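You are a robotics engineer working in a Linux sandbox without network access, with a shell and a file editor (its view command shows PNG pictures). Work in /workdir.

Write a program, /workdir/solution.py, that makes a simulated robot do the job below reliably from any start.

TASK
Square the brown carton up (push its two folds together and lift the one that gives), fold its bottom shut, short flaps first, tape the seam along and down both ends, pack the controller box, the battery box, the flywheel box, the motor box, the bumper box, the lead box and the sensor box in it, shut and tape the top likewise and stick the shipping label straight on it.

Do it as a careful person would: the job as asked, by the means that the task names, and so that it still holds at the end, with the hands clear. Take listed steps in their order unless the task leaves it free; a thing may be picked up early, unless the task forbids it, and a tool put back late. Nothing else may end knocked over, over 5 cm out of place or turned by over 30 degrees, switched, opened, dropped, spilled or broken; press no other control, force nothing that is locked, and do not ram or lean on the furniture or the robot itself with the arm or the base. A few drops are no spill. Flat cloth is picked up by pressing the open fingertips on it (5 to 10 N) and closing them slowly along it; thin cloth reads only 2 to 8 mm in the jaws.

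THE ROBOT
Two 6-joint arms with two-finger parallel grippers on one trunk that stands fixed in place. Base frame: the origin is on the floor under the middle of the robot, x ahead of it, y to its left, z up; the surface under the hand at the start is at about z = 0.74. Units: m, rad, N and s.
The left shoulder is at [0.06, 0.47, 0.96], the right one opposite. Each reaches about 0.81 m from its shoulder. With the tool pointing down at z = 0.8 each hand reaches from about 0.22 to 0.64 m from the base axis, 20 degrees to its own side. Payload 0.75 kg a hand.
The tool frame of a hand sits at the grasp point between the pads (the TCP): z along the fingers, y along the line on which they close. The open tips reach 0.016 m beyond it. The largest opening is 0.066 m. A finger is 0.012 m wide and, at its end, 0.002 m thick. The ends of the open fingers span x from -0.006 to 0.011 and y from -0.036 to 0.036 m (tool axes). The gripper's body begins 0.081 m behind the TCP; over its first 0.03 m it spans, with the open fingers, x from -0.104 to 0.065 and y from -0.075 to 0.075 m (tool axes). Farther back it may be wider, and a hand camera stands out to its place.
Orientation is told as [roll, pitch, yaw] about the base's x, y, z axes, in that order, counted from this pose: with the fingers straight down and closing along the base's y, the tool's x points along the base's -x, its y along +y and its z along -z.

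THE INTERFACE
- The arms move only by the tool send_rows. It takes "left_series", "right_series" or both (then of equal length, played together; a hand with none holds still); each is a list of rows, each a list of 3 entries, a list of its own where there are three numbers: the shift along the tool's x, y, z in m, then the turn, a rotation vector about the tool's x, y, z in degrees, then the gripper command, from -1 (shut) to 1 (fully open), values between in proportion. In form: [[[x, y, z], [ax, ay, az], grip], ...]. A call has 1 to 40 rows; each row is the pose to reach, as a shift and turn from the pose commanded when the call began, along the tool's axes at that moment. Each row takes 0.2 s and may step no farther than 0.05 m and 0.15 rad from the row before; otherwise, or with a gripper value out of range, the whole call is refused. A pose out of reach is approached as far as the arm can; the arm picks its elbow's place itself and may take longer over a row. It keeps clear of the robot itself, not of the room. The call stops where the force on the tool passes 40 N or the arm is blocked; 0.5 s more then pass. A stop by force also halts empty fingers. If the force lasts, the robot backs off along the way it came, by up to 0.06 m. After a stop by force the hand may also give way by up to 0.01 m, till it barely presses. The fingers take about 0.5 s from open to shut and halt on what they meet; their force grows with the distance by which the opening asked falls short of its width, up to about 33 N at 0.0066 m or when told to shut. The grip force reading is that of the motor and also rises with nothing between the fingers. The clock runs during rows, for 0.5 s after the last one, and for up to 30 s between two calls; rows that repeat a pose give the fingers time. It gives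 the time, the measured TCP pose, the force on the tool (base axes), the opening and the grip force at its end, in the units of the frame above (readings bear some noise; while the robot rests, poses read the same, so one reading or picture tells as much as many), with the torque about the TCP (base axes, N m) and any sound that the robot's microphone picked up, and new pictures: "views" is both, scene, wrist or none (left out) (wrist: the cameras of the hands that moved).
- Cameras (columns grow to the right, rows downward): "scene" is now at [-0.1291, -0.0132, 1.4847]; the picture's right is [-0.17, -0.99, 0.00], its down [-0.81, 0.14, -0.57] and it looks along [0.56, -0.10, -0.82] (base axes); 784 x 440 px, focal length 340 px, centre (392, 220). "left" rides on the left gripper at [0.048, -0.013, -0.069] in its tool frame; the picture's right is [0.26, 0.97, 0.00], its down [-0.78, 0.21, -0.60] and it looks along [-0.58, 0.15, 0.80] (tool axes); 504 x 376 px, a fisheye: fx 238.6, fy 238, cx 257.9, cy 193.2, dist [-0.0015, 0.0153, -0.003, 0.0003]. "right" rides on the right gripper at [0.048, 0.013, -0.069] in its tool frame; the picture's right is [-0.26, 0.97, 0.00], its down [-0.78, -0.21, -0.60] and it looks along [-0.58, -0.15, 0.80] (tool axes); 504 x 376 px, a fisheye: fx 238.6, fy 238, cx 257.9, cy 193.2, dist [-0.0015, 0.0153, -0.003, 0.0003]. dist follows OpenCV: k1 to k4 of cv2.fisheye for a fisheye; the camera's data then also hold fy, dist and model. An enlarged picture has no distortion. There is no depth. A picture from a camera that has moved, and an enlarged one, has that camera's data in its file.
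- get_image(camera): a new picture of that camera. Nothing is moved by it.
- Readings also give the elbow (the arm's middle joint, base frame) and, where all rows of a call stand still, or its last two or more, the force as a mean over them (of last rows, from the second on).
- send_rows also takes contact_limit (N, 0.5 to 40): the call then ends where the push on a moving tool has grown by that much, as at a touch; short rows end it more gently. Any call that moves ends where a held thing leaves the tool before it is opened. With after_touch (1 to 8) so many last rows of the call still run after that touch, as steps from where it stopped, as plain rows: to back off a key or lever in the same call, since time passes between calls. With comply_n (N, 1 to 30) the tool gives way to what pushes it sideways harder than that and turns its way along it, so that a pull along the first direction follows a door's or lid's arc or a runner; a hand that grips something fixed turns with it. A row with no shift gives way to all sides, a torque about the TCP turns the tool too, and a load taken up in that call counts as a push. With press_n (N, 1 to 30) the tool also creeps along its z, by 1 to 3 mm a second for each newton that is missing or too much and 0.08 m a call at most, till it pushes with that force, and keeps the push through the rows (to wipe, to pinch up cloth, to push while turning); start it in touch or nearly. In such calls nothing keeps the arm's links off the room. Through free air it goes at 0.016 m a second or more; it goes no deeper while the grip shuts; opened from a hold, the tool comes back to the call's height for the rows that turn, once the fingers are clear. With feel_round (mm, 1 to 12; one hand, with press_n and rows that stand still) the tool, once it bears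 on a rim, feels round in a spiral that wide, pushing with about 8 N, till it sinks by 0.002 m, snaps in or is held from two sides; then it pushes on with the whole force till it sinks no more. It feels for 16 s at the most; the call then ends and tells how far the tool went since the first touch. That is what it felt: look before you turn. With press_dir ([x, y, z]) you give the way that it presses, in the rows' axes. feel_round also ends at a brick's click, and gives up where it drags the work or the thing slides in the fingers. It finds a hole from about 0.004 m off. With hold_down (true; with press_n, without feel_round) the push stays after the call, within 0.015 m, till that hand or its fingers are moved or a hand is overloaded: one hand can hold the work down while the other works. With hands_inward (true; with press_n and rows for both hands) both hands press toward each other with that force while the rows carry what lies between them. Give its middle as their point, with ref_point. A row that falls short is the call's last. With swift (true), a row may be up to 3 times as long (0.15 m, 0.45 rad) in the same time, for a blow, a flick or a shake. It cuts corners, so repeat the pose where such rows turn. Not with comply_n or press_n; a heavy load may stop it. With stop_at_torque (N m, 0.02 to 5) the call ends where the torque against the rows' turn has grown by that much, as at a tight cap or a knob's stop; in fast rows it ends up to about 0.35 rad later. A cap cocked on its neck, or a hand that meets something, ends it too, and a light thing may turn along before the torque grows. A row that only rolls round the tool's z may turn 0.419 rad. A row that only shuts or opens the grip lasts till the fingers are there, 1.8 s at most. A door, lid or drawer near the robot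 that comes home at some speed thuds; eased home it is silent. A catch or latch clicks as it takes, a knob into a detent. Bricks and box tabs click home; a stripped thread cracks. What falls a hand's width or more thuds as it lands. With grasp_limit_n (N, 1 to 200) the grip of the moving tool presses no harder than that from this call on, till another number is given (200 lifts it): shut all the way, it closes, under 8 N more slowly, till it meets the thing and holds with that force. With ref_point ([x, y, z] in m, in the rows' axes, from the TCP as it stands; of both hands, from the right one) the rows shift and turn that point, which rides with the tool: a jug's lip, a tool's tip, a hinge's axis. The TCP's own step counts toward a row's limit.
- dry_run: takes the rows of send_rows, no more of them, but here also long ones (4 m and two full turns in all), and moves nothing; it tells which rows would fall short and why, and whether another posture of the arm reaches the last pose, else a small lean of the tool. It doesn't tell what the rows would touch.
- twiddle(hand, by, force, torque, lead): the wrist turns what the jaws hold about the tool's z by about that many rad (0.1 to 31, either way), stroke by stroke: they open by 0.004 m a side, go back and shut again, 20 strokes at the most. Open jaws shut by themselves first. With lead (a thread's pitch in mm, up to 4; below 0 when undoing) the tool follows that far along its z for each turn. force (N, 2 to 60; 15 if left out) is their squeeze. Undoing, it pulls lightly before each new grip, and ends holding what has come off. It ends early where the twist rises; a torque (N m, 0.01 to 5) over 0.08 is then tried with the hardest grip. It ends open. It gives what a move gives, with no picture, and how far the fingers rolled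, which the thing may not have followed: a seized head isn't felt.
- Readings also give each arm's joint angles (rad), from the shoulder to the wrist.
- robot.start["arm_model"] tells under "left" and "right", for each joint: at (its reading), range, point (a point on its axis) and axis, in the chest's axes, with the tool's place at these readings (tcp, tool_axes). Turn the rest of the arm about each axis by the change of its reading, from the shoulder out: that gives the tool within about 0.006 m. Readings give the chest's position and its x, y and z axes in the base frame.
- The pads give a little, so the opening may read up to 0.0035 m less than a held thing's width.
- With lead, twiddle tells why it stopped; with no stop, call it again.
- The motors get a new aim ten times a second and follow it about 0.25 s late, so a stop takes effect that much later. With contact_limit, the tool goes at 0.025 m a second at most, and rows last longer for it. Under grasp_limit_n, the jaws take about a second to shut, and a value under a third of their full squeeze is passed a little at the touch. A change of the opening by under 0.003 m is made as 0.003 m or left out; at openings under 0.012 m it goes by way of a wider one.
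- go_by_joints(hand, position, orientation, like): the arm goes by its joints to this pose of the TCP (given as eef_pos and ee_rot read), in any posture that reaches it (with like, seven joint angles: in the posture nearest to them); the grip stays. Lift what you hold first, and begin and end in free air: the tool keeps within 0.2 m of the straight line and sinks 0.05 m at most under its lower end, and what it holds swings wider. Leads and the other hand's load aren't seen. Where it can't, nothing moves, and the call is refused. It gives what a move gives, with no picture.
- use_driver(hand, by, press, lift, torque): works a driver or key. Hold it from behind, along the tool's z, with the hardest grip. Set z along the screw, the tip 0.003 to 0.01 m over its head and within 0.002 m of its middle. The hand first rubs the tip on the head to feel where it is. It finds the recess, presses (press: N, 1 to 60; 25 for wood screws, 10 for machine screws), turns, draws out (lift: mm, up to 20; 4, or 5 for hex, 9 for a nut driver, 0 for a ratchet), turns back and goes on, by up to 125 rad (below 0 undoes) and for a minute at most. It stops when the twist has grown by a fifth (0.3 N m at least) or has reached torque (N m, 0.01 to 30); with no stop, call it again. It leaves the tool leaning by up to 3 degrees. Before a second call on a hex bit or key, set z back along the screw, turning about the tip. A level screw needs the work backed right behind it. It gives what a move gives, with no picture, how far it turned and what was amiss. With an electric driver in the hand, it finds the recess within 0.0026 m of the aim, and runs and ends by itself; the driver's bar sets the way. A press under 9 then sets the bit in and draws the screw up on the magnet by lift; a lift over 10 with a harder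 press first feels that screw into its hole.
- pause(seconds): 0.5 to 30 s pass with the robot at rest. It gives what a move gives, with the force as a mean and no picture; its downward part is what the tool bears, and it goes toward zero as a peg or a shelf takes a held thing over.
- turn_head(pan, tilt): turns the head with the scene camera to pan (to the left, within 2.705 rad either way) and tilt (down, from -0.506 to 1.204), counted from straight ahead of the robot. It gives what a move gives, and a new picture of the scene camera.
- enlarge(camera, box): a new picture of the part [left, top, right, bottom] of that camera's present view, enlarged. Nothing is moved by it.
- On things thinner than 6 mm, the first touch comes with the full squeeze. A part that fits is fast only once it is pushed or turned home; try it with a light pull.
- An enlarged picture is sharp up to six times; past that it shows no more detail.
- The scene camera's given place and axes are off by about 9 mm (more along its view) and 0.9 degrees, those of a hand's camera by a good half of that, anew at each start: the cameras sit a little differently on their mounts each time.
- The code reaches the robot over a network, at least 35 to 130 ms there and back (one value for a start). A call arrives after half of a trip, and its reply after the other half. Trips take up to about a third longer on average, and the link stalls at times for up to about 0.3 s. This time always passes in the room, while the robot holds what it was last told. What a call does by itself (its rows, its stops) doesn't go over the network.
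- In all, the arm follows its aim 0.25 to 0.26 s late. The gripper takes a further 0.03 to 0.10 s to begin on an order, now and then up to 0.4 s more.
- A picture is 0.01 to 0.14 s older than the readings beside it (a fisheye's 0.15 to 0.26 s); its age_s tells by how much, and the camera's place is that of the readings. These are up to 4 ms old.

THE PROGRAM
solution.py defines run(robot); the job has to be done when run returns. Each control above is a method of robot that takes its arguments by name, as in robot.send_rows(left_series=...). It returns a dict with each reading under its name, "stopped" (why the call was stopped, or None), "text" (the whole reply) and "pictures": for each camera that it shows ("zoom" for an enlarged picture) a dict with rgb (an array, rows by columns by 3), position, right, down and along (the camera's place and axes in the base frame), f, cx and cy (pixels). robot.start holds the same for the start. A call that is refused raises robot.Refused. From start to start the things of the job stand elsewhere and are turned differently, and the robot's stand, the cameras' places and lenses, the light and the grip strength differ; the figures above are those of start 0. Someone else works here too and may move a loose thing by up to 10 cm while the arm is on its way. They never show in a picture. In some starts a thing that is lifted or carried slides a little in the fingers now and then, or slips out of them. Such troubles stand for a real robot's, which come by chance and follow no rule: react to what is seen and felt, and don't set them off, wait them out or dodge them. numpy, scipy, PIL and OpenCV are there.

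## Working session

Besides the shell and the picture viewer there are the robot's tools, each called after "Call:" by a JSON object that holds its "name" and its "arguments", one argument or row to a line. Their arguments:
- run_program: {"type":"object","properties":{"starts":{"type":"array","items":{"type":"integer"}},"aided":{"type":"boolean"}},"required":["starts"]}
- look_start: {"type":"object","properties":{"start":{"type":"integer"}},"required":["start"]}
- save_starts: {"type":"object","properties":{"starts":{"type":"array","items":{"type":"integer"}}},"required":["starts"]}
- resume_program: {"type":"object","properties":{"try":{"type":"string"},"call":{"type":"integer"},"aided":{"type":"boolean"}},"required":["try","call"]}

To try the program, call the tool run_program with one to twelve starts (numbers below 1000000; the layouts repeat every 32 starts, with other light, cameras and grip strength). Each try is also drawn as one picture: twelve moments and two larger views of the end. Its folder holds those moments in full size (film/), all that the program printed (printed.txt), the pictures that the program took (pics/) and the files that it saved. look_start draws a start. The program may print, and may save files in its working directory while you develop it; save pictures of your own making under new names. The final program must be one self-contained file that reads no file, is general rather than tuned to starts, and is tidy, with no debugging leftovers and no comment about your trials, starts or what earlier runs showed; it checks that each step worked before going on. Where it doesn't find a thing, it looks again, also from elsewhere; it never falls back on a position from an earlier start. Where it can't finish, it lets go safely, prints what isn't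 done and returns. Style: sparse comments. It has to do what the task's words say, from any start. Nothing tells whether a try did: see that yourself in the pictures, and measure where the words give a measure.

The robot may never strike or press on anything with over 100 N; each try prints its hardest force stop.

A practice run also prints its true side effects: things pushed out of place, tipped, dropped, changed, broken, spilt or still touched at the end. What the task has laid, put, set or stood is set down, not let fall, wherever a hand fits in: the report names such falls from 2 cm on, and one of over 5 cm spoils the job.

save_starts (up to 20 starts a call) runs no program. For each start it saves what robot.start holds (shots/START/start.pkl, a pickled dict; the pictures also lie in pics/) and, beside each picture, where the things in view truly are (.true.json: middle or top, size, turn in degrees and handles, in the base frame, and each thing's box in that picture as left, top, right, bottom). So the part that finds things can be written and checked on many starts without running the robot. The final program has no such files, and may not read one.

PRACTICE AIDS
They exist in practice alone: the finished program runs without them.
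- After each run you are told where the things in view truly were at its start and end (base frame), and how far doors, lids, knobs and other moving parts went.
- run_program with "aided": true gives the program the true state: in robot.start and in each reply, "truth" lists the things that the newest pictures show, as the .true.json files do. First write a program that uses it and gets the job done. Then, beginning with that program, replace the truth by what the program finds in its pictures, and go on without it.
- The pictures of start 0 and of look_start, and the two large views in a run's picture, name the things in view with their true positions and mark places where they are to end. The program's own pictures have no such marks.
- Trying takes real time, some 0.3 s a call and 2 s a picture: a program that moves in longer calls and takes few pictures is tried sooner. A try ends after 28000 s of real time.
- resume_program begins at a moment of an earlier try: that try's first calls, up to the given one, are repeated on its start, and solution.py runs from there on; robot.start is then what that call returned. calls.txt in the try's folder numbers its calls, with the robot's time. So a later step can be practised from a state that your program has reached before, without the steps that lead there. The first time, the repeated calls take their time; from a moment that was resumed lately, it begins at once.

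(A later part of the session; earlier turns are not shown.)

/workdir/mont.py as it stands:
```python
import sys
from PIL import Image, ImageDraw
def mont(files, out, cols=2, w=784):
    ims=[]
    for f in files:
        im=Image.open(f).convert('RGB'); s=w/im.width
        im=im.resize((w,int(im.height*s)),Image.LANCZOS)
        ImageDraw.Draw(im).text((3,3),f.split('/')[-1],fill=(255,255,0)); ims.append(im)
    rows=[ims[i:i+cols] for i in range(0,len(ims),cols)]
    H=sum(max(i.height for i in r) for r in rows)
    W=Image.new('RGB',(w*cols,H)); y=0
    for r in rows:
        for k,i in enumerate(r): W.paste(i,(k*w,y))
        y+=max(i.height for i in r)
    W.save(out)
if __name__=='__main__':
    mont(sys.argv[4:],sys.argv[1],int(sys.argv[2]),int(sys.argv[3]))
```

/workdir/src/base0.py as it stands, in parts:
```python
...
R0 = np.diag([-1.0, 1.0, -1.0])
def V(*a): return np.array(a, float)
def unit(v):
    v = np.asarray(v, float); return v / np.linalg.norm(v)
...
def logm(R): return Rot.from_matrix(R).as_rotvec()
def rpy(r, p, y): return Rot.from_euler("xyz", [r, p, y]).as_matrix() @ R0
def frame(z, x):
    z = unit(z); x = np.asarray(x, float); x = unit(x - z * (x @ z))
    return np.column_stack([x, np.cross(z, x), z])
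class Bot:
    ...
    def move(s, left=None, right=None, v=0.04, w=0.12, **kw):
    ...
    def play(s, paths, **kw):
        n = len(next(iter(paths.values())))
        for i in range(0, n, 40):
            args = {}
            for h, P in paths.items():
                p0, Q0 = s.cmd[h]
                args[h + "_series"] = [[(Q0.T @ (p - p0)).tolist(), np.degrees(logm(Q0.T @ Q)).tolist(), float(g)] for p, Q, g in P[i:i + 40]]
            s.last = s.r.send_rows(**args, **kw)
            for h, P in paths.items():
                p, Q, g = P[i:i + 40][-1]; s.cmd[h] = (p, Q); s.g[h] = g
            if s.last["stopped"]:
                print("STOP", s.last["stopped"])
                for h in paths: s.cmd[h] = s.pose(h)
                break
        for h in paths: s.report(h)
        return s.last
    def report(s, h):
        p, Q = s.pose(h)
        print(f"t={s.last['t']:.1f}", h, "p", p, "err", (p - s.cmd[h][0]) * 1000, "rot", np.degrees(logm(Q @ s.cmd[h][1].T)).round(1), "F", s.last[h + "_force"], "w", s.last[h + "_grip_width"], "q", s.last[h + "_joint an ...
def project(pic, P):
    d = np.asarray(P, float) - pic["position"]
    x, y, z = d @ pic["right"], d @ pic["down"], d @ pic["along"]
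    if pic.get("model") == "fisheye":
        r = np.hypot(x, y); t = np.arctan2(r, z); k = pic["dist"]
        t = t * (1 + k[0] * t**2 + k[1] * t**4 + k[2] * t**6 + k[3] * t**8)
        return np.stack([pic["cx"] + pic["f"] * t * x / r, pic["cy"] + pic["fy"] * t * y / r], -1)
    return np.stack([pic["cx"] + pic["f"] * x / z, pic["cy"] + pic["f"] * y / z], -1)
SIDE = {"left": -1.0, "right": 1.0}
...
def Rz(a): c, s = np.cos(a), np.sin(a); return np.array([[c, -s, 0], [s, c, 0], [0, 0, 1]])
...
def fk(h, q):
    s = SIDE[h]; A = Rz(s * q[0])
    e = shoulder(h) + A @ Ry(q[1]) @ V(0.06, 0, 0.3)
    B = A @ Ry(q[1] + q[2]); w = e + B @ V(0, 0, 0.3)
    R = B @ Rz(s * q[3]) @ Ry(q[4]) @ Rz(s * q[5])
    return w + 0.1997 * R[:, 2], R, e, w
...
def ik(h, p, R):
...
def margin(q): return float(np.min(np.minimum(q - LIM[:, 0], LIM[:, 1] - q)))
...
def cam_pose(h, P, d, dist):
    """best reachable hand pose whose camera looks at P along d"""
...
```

View /workdir/pics/m2.png

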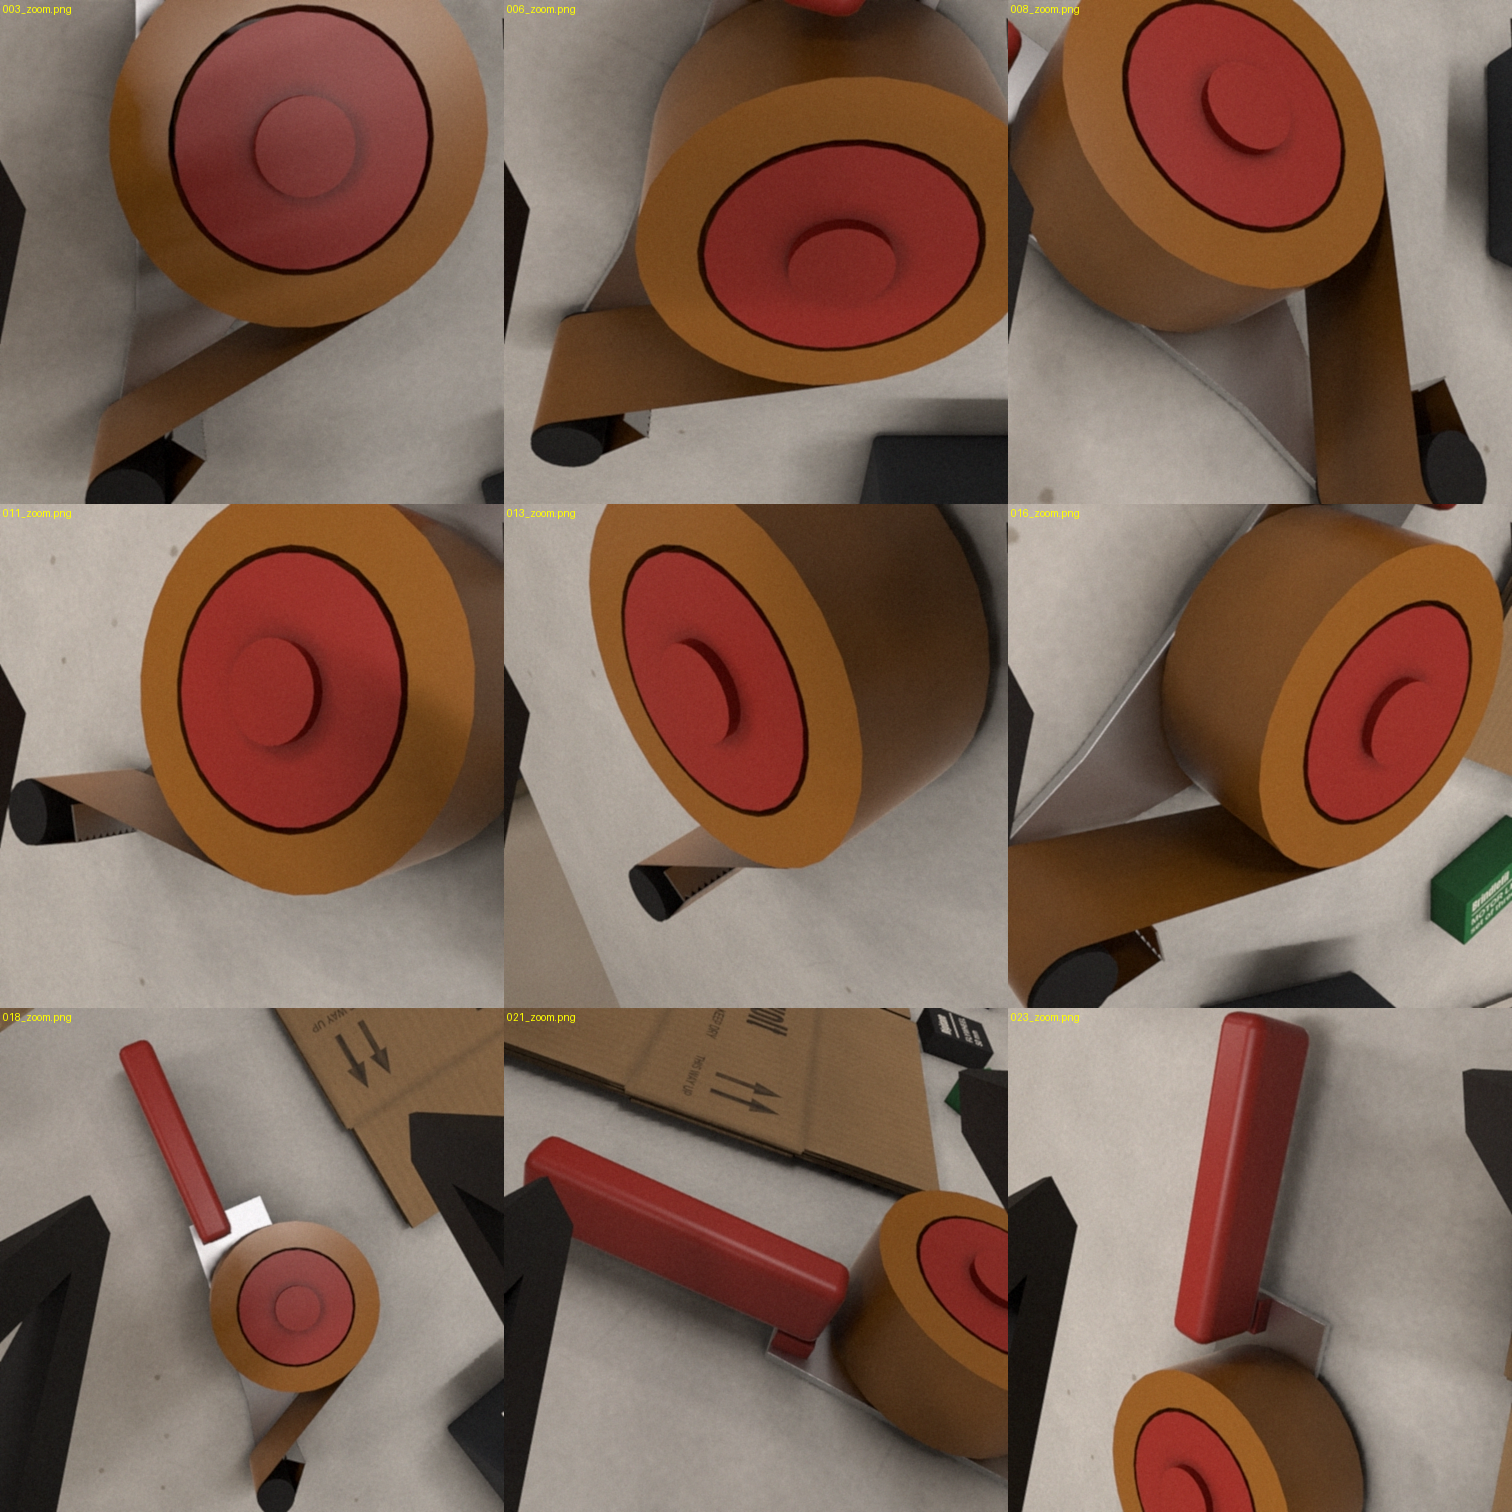

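```bash
cd /workdir; cat > tools.py <<'E'
exec(open('/workdir/src/base0.py').read())
from PIL import Image
def load(f):
    d=json.load(open(f.replace('.png','.json')))
    for k in ('position','right','down','along'): d[k]=np.array(d[k])
    d['rgb']=np.array(Image.open(f).convert('RGB')); return d
def ortho(pic,z,x0,x1,y0,y1,s):
    xs=np.arange(x1,x0,-s); ys=np.arange(y1,y0,-s)
    X,Y=np.meshgrid(xs,ys,indexing='ij'); uv=project(pic,np.stack([X,Y,X*0+z],-1)).astype(np.float32)
    im=cv2.remap(pic['rgb'],uv[...,0]-.5,uv[...,1]-.5,cv2.INTER_CUBIC)
    for x in np.arange(np.ceil(x0*50)/50,x1,0.02):
        r=int(round((x1-x)/s)); im[r:r+1,::6]=(0,255,255); cv2.putText(im,f'{x:.2f}',(0,r),0,0.35,(0,255,255))
    for y in np.arange(np.ceil(y0*50)/50,y1,0.02):
        c=int(round((y1-y)/s)); im[::6,c:c+1]=(0,255,255); cv2.putText(im,f'{y:.2f}'[1:] if y<0 else f'{y:.2f}',(c,10),0,0.3,(0,255,255))
    return im
E
python3 -c "
exec(open('tools.py').read())
a=load('runs/004_start0/pics/018_zoom.png'); b=load('runs/002_start0/pics/004_zoom.png')
ims=[ortho(p,z,0.28,0.66,-0.54,-0.34,0.0004) for p,z in ((a,0.793),(a,0.742),(b,0.793))]
Image.fromarray(np.hstack(ims)).save('pics/m.png')"
```

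```text
(no output)
```

View /workdir/pics/m.png

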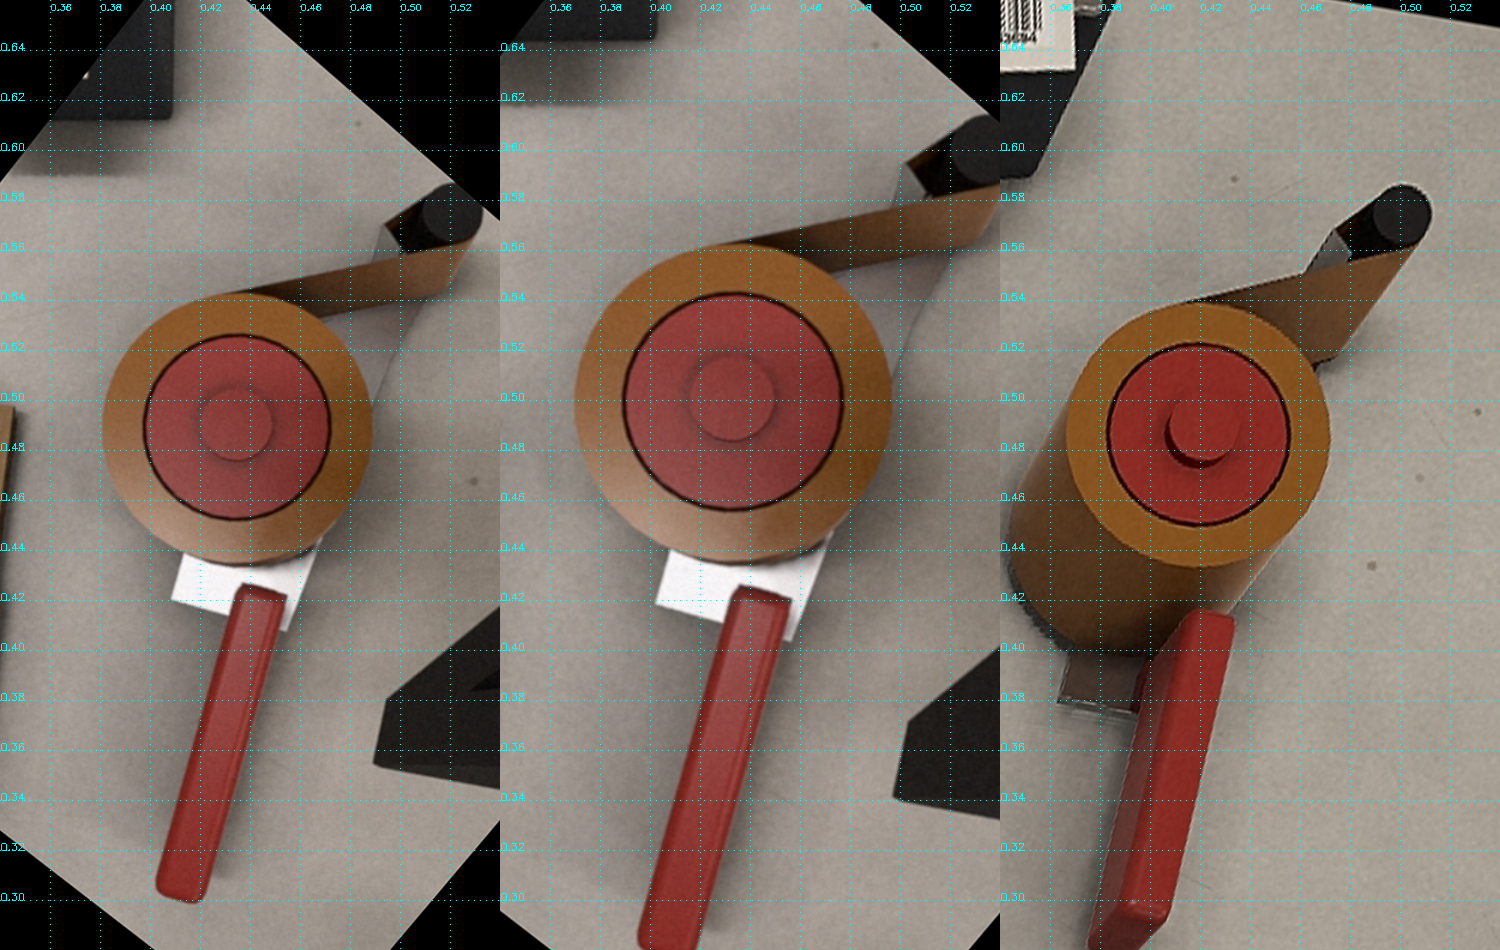

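```bash
cd /workdir
sed -i 's/^        print(f"t={s.last/        log(f"t={s.last/; s/print("STOP"/log("STOP"/' src/base0.py
cat >> src/base0.py <<'E'
def log(*a):
    with open("log.txt", "a") as f: print(*a, file=f)
def zoom(robot, sc, P, w):
    u = project(sc, P)
    x = int(np.clip(u[0], w, 784 - w)); hh = int(w * 0.56); y = int(np.clip(u[1], hh, 440 - hh))
    return robot.enlarge(camera="scene", box=[x - w, y - hh, x + w, y + hh])
def tr(r, key="carton"):
    out = []
    for t in r.get("truth", []):
        if key in t["name"]:
            n = t["name"].replace("brown carton ", "").replace(" flap", "")
            if "now" in t: out.append(f"{n}={t['now']:.0f}" + (f"@{t['centre']}" if "wall" in n else ""))
            else: out.append(f"{n}:{t.get('top', t.get('centre'))} y{t.get('yaw')} t{t.get('tilt')}")
    log("   T", "; ".join(sorted(out)))
E
cat > exp/e3.py <<'E'
def run(robot):
    b = Bot(robot)
    r = b.move(left=(V(0.3,0.42,1.05), rpy(0,0,0)), right=(V(0.3,-0.3,1.05), rpy(0,0,0)))
    r = robot.turn_head(pan=-0.2, tilt=0.8); sc = r["pictures"]["scene"]
    P = V(0.33,-0.1,1.1)
    d = unit(P - sc["position"]); yv = V(0,1,0)
    # flat-on views of the gripper
    for Q, g in [(frame(yv, -d), 1), (frame(yv, -d), -1), (frame(yv, np.cross(yv, d)), -1), (frame(yv, -np.cross(yv, d)), 1)]:
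        log(ik("right", P, Q))
        b.move(right=(P, Q, g)); b.move(right=(P, Q, g))
        zoom(robot, sc, P - Q[:,2]*0.07, 90)
        json.dump([b.last["right_eef_pos"], b.last["right_ee_rot"]], open(f"pose{b.last['t']:.0f}.json", "w"))
    b.move(right=(V(0.3,-0.3,1.05), rpy(0,0,0), 1))
    C = V(0.39,-0.12,0.75)
    for h, ds in (("right", [V(0.3,0,-1), V(0.6,0.6,-1), V(0,1,-1), V(0.2,0.4,-1), V(0.6,-0.2,-1)]), ("left", [V(0,-0.6,-1), V(0.6,-0.6,-1), V(0,-1,-0.8)])):
        for dd in ds:
            c = cam_pose(h, C, dd, 0.36)
            if c is None or c[0] < -0.9: log("no"); continue
            b.move(**{h: c[1:]}); robot.pause(seconds=0.5); robot.get_image(camera=h)
        b.move(**{h: (V(0.3,-0.4*SIDE[h],1.05), rpy(0,0,0))})
E
cat src/base0.py exp/e3.py > solution.py
```

```text
(no output)
```

Call:
{"name": "run_program", "arguments": {
  "starts": [0]
}}

```text
start 0: the program ran to its end; ended at 49 s after 41 calls; force stops 0; side effects: none; picture: runs/005_start0/film.png
truly, at the start (base frame, m): controller box middle [0.504, 0.351, 0.752], turned -90.0 degrees; brown carton inside top [0.357, -0.026, 0.828], turned -94.0 degrees; battery box middle [0.346, 0.275, 0.756], turned 169.0 degrees; flywheel box middle [0.573, -0.086, 0.75], turned 89.0 degrees; motor box middle [0.469, 0.225, 0.759], turned -131.0 degrees; bumper box middle [0.613, 0.326, 0.754], turned -10.0 degrees; lead box middle [0.589, -0.2, 0.753], turned 131.0 degrees; sensor box middle [0.63, 0.07, 0.751], turned 156.0 degrees; shipping label middle [0.682, -0.331, 0.815], turned -88.0 degrees; brown carton front bottom flap middle [0.308, -0.022, 0.742], turned to 0.0 degrees (shut 90.0, open 0.0); brown carton back bottom flap middle [0.295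, -0.191, 0.752], turned to 0.0 degrees (shut 90.0, open 0.0); brown carton left bottom flap middle [0.315, 0.013, 0.749], turned to 0.0 degrees (shut 90.0, open 0.0); brown carton back wall middle [0.388, -0.199, 0.752], turned to 178.0 degrees (shut 90.0, open 0.0); brown carton left wall middle [0.404, 0.006, 0.749], turned to 2.0 degrees (shut 90.0, open 0.0); brown carton left top flap middle [0.494, -0.001, 0.749], turned to 0.0 degrees (shut 90.0, open 0.0); brown carton front top flap middle [0.495, -0.037, 0.742], turned to 0.0 degrees (shut 90.0, open 0.0)
truly, at the end (base frame, m): brown carton middle [0.402, -0.029, 0.742], turned -94.0 degrees; controller box middle [0.504, 0.351, 0.752], turned -90.0 degrees; brown carton inside top [0.357, -0.026, 0.828], turned -94.0 degrees; battery box middle [0.346, 0.275, 0.756], turned 169.0 degrees; flywheel box middle [0.573, -0.086, 0.75], turned 89.0 degrees; motor box middle [0.469, 0.225, 0.759], turned -131.0 degrees; bumper box middle [0.613, 0.326, 0.754], turned -10.0 degrees; lead box middle [0.589, -0.2, 0.753], turned 131.0 degrees; sensor box middle [0.63, 0.07, 0.751], turned 156.0 degrees; shipping label middle [0.682, -0.331, 0.815], turned -88.0 degrees
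truly, parts that move: brown carton front bottom flap turns from 90 (shut) to 0 (open) degrees: 0 at the start, 0 to 0 on the way, 0 at the end; brown carton back bottom flap turns from 90 (shut) to 0 (open) degrees: 0 at the start, 0 to 0 on the way, 0 at the end; brown carton left bottom flap turns from 90 (shut) to 0 (open) degrees: 0 at the start, 0 to 0 on the way, 0 at the end; brown carton back wall turns from 90 (shut) to 0 (open) degrees: 178 at the start, 178 to 178 on the way, 178 at the end; brown carton left wall turns from 90 (shut) to 0 (open) degrees: 2 at the start, 2 to 2 on the way, 2 at the end; brown carton left top flap turns from 90 (shut) to 0 (open) degrees: 0 at the start, 0 to 0 on the way, 0 at the end; brown carton front top flap turns from 90 (shut) to 0 (open) degrees: 0 at the start, 0 to 0 on the way, 0 at the end; brown carton back top flap turns from 90 (shut) to 0 (open) degrees: 0 at the start, 0 to 0 on the way, 0 at the end
```

```bash
cd /workdir; R=$(ls -d runs/* | tail -1); ls $R $R/pics | grep -v json; python3 mont.py pics/m.png 2 784 $R/pics/*_zoom.png; python3 mont.py pics/m2.png 4 400 $(ls $R/pics/*_{right,left}.png | grep -v 000_)
```

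```text
runs/005_start0:
calls.txt
film
film.png
log.txt
pics
printed.txt
solution.py

runs/005_start0/pics:
000_left.png
000_right.png
000_scene.png
002_scene.png
005_zoom.png
009_zoom.png
012_zoom.png
016_zoom.png
020_right.png
024_right.png
027_right.png
031_right.png
034_right.png
040_left.png
043_left.png
047_left.png
```

View /workdir/pics/m.png

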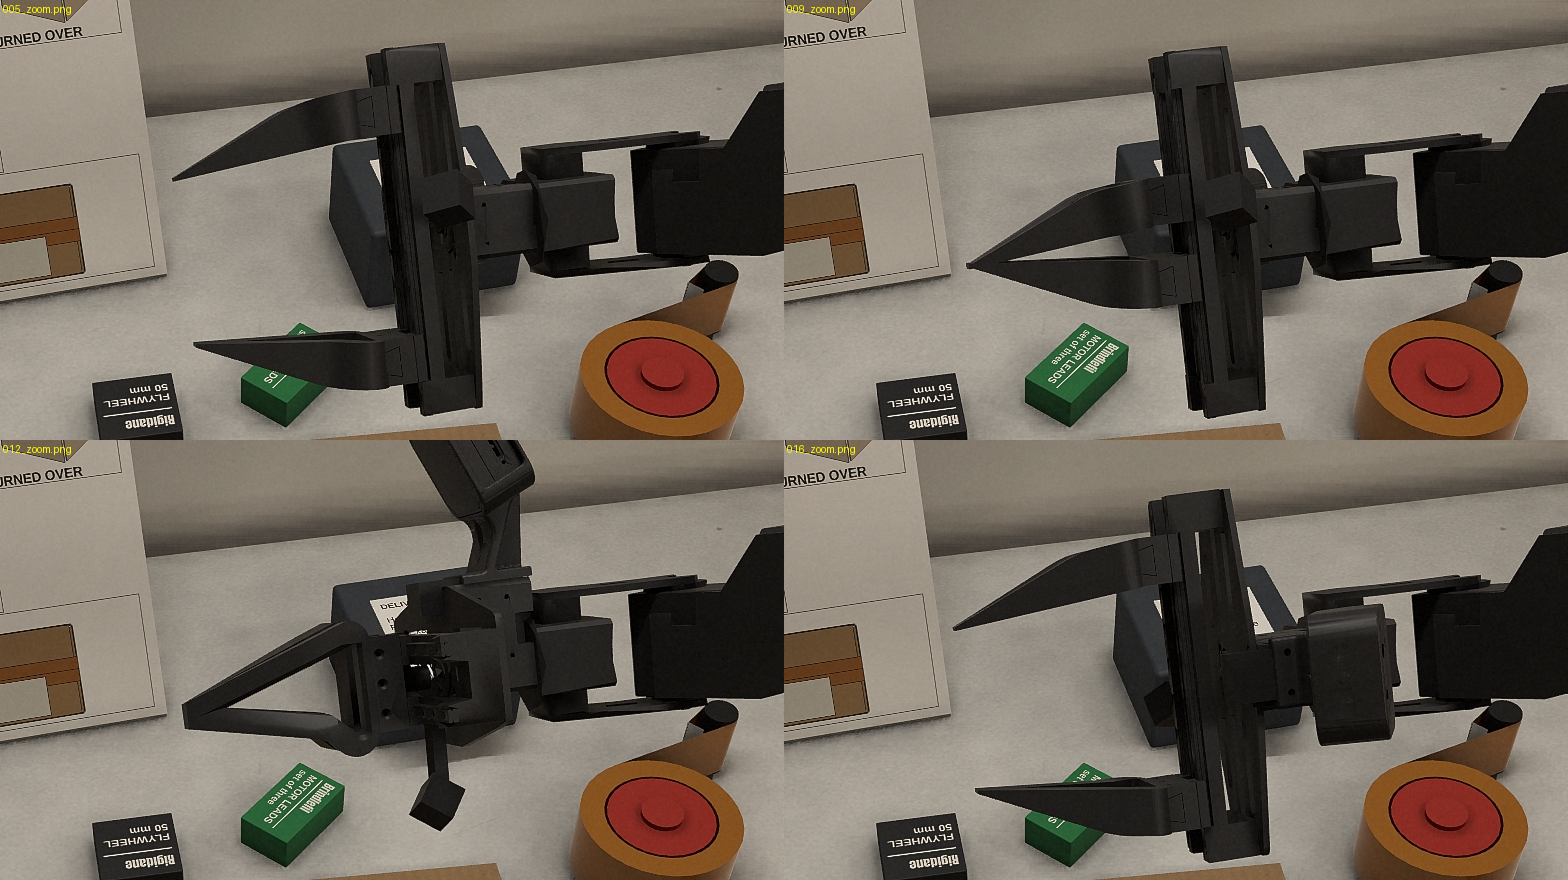

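View /workdir/pics/m2.png

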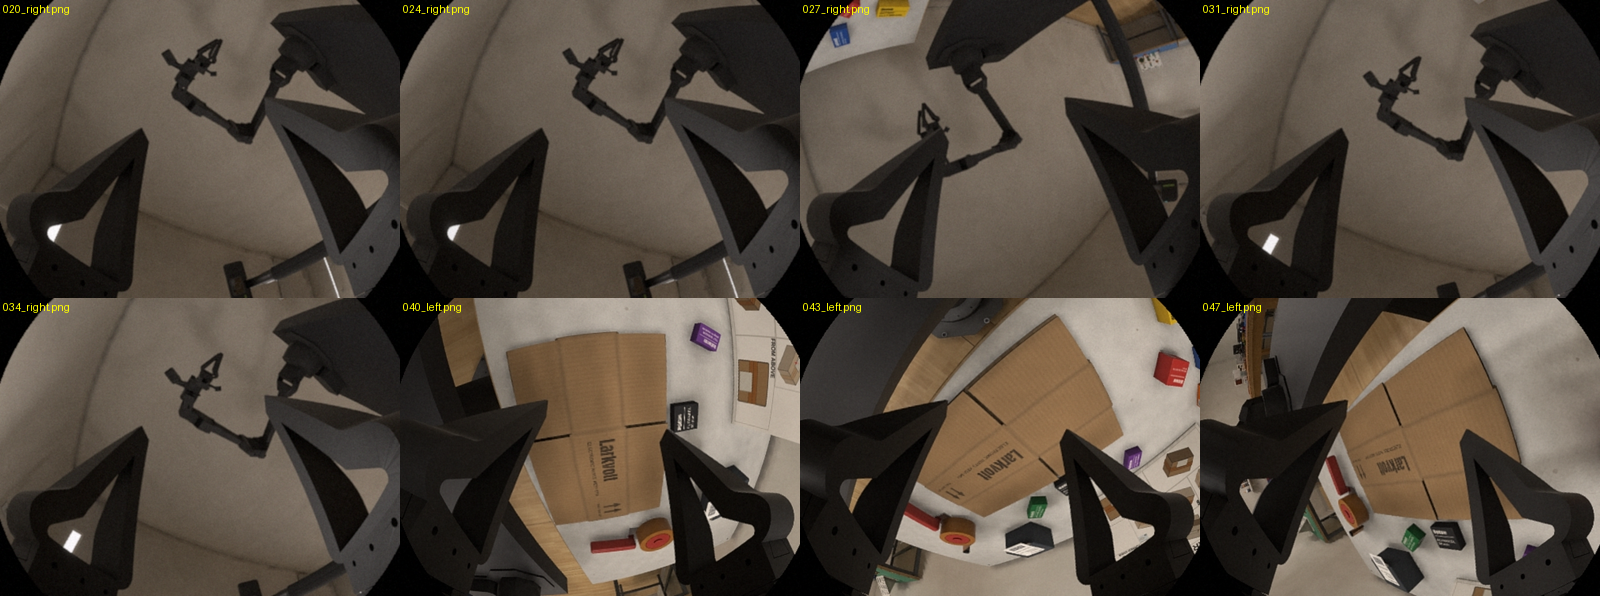

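```bash
cd /workdir; R=runs/005_start0; cut -c1-200 $R/log.txt | sed -n 3,22p; python3 -c "
exec(open('tools.py').read())
ims=[ortho(load('$R/pics/'+f),0.752,0.2,0.6,-0.36,0.16,0.001) for f in ('040_left.png','043_left.png','047_left.png','000_left.png','000_right.png','000_scene.png')]
# true outline
c=V(0.402,-0.029); a=np.radians(-94.4); u=V(np.cos(a),np.sin(a)); v=V(-u[1],u[0])
for im in ims:
    P=[c+u*s+v*t for s,t in ((-0.12,-0.135),(0.29,-0.135),(0.29,0.135),(-0.12,0.135))]
    cv2.polylines(im,[np.array([[(0.16-p[1])*1000,(0.6-p[0])*1000] for p in P]).round().astype(np.int32)],True,(255,0,0))
Image.fromarray(np.vstack([np.hstack(ims[:3]),np.hstack(ims[3:])])).save('pics/m.png')"
```

```text
[array([0.5627, 0.0161, 2.1133, 1.8934, 1.1013, 0.0897]), array([ 0.5627,  0.0161,  2.1133, -1.2482, -1.1013, -3.0519])]
t=6.9 right p [ 0.3289 -0.1029  1.1085] err [-1.1 -2.9  8.5] rot [ 0.5 -0.6  0.1] F [0.6, -0.8, 2.2] w 0.066 q [0.555, 0.0, 0.0, 2.107, 1.885, 1.108, 0.099]
t=7.6 right p [ 0.3296 -0.1022  1.108 ] err [-0.4 -2.2  8. ] rot [ 0.7 -0.4  0. ] F [0.7, -1.1, 1.0] w 0.066 q [0.557, 0.003, 0.0, 2.108, 1.892, 1.108, 0.096]
[array([0.5627, 0.0161, 2.1133, 1.8934, 1.1013, 0.0897]), array([ 0.5627,  0.0161,  2.1133, -1.2482, -1.1013, -3.0519])]
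t=8.8 right p [ 0.3299 -0.102   1.1061] err [-0.1 -2.   6.1] rot [ 0.6 -0.3 -0. ] F [0.2, -0.1, 0.6] w 0.0 q [0.557, 0.007, 0.0, 2.11, 1.894, 1.108, 0.094]
t=9.6 right p [ 0.3299 -0.102   1.1059] err [-0.1 -2.   5.9] rot [ 0.5 -0.3  0.1] F [0.7, 0.8, 1.4] w 0.0 q [0.559, 0.007, 0.0, 2.11, 1.894, 1.108, 0.094]
[array([ 0.5627,  0.0161,  2.1133,  1.8934,  1.1013, -1.4811]), array([ 0.5627,  0.0161,  2.1133, -1.2482, -1.1013,  1.6605])]
t=13.0 right p [ 0.3295 -0.1017  1.1051] err [-0.5 -1.7  5.1] rot [0.5 0.1 0. ] F [-0.5, 0.4, 0.8] w 0.0 q [0.559, 0.007, 0.0, 2.11, 1.892, 1.105, -1.47]
t=13.7 right p [ 0.3295 -0.1016  1.105 ] err [-0.5 -1.6  5. ] rot [ 0.5 -0.   0. ] F [0.6, -0.7, 0.5] w 0.0 q [0.559, 0.007, 0.0, 2.11, 1.892, 1.105, -1.471]
[array([0.5627, 0.0161, 2.1133, 1.8934, 1.1013, 1.6605]), array([ 0.5627,  0.0161,  2.1133, -1.2482, -1.1013, -1.4811])]
t=17.4 right p [ 0.3291 -0.1018  1.104 ] err [-0.9 -1.8  4. ] rot [ 0.1 89.1  0.3] F [-1.3, -1.8, 1.0] w 0.0658 q [0.559, 0.007, 0.0, 2.112, 1.887, 1.105, -3.058]
t=18.1 right p [ 0.3292 -0.1017  1.104 ] err [-0.8 -1.7  4. ] rot [ 0.1 89.1  0.3] F [-1.7, -0.1, -0.2] w 0.0658 q [0.559, 0.007, 0.0, 2.11, 1.887, 1.105, -3.058]
t=18.9 right p [ 0.329  -0.1018  1.1036] err [ 29.  198.2  53.6] rot [  38.6 -103.9  103.8] F [-0.9, -0.8, -0.4] w 0.0658 q [0.559, 0.007, 0.0, 2.11, 1.883, 1.105, -3.058]
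t=19.6 right p [ 0.3288 -0.1018  1.1014] err [19.1693 19.0554 88.4408] rot [ 77.4 -95.6  87.6] F [-1.3, -1.2, -0.8] w 0.0658 q [0.559, 0.007, 0.0, 2.11, 1.873, 1.1, -3.058]
t=21.5 right p [ 0.3294 -0.101   1.1037] err [ 65.6573 146.0209 145.056 ] rot [ 69.4 -62.1  62.6] F [-1.3, -1.1, 0.0] w 0.0658 q [0.559, 0.007, 0.0, 2.103, 1.871, 1.1, -3.058]
t=25.3 right p [ 0.3876 -0.0906  1.1814] err [ -0.9411 223.2729 236.4162] rot [  64.5 -105.2   56.1] F [-1.9, -1.7, -1.3] w 0.0658 q [0.506, 0.768, 0.0, 0.337, 1.255, 2.0, -1.082]
t=29.0 right p [ 0.3073 -0.0918  1.0858] err [-31.1091 129.3094  85.3548] rot [  65.3 -103.6   56.9] F [3.0, 1.7, -0.8] w 0.0658 q [0.668, -0.07, 0.0, 2.213, 1.976, 0.899, -3.033]
t=30.9 right p [ 0.3052 -0.0903  1.0857] err [ 55.8576 -15.8021 103.8541] rot [ 66.7 -75.7  95. ] F [2.4, 1.5, -0.3] w 0.0658 q [0.681, -0.073, 0.0, 2.227, 2.019, 0.894, -3.058]
t=34.3 right p [ 0.5349 -0.0861  1.2241] err [234.9 313.9 174.1] rot [ 60.4 -81.3  96.1] F [-2.2, -0.6, 1.2] w 0.0658 q [0.356, 0.867, 0.0, 0.255, 1.412, 1.415, -1.545]
t=38.2 left p [0.3916 0.0245 0.9881] err [0.7569 1.8094 3.0549] rot [-0.2 -0.   0.6] F [-2.1, 4.7, -2.1] w 0.066 q [0.983, 0.88, 0.0, 0.419, -0.15, 1.855, -1.025]
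```

View /workdir/pics/m.png

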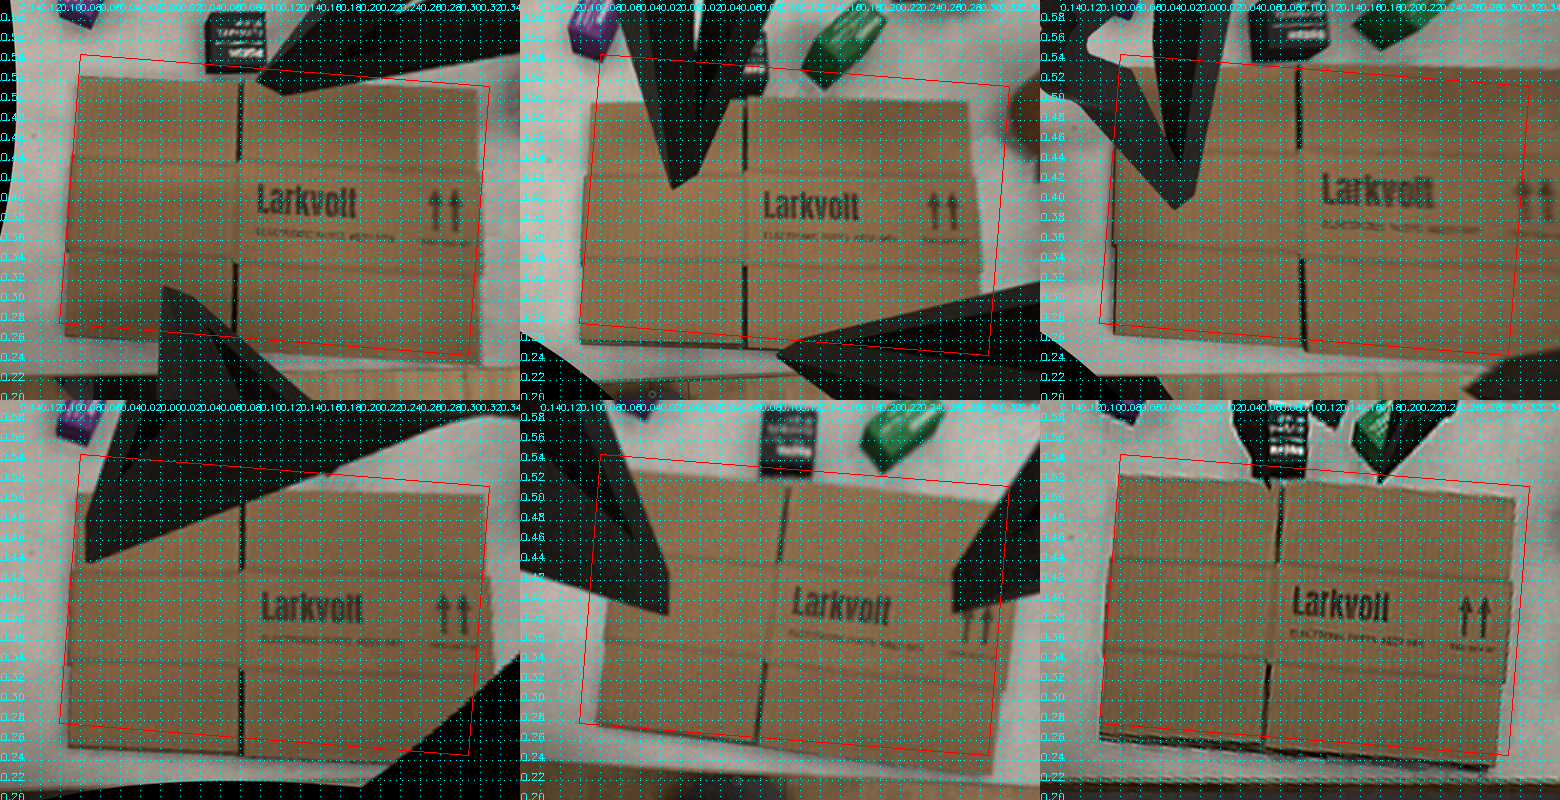

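```bash
cd /workdir; cat >> src/base0.py <<'E'
def joints(r, h): return np.array(r[h + "_joint angles"])[[0, 1, 3, 4, 5, 6]]
def near_ik(h, p, R, q):
    S = ik(h, p, R)
    return min(S, key=lambda s: np.abs(s - q).sum()) if S else None
def jpath(h, qa, qb, g, n):
    return [fk(h, qa + (qb - qa) * k / n)[:2] + (g,) for k in range(1, n + 1)]
def jsteps(h, qa, qb, v=0.04, w=0.12):
    P = [fk(h, qa + (qb - qa) * k / 20) for k in range(21)]
    return int(np.ceil(20 * max(max(np.linalg.norm(a[0] - b[0]) / v, np.linalg.norm(logm(a[1].T @ b[1])) / w) for a, b in zip(P, P[1:])))) + 1
def jmove(b, g=None, **goals):
    q0 = {h: near_ik(h, *b.cmd[h], joints(b.last, h)) for h in goals}
    n = max(jsteps(h, q0[h], goals[h]) for h in goals)
    return b.play({h: jpath(h, q0[h], goals[h], b.g[h] if g is None else g, n) for h in goals})
E
cat > exp/e4.py <<'E'
import pickle
def run(robot):
    b = Bot(robot); rng = np.random.default_rng(1)
    T = {t["name"]: t for t in robot.start["truth"]}
    t = T["brown carton inside"]; a = np.radians(t["yaw"]); u = V(np.cos(a), np.sin(a), 0); v = V(-u[1], u[0], 0)
    C = V(*t["top"][:2], 0.75) + 0.085 * u + 0.045 * v
    home = V(-0.3, -0.36, 1.9, 0, 1.4, 0)
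    for h in ("left", "right"):
        p, Q = fk(h, home)[:2]
        e = Rot.from_matrix(Q @ R0).as_euler("xyz")
        b.last = robot.go_by_joints(hand=h, position=p.tolist(), orientation=e.tolist(), like=[home[0], home[1], 0, *home[2:]]); b.cmd[h] = (p, Q); b.report(h)
    r = robot.turn_head(pan=0, tilt=0.9); sc = r["pictures"]["scene"]
    D = dict(truth=T, scene=sc, zoom=zoom(robot, sc, C, 110)["pictures"]["zoom"], shots=[])
    for h in ("left", "right"):
        al = V(-0.58, 0.15 if h=="left" else -0.15, 0.80); dn = V(-0.78, 0.21 if h=="left" else -0.21, -0.6); Cm = frame(al, dn)
        k = 0
        while k < 24:
            d = unit(V(rng.uniform(-0.3, 1.0), rng.uniform(-0.3, 1.3) * SIDE[h], -1))
            Q = frame(d, V(1, 0.01, 0.02)) @ Rz(rng.uniform(0, 6.28)) @ Cm.T
            p = C + rng.normal(0, 0.03, 3) - d * rng.uniform(0.25, 0.42) - Q @ V(0.048, -0.013 if h=="left" else 0.013, -0.069)
            S = ik(h, p, Q)
            if not S or margin(S[0]) < 0.1 or S[0][4] < 0.3 or p[2] < 0.9 or abs(S[0][3]) > 1.9: continue
            qa = near_ik(h, *b.cmd[h], joints(b.last, h))
            if min(x[0][2] for x in jpath(h, qa, S[0], 1, 20)) < 0.89: continue
            jmove(b, **{h: S[0]}); q1 = joints(b.last, h)
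            robot.pause(seconds=0.5); r = robot.get_image(camera=h)
            D["shots"].append(dict(h=h, qa=qa, qc=S[0], q1=q1, q=joints(r, h) if h + "_joint angles" in r else None, r={k: v for k, v in r.items() if k != "truth"}))
            k += 1
        jmove(b, **{h: home})
    pickle.dump(D, open("data.pkl", "wb"))
E
cat src/base0.py exp/e4.py > solution.py
```

```text
(no output)
```

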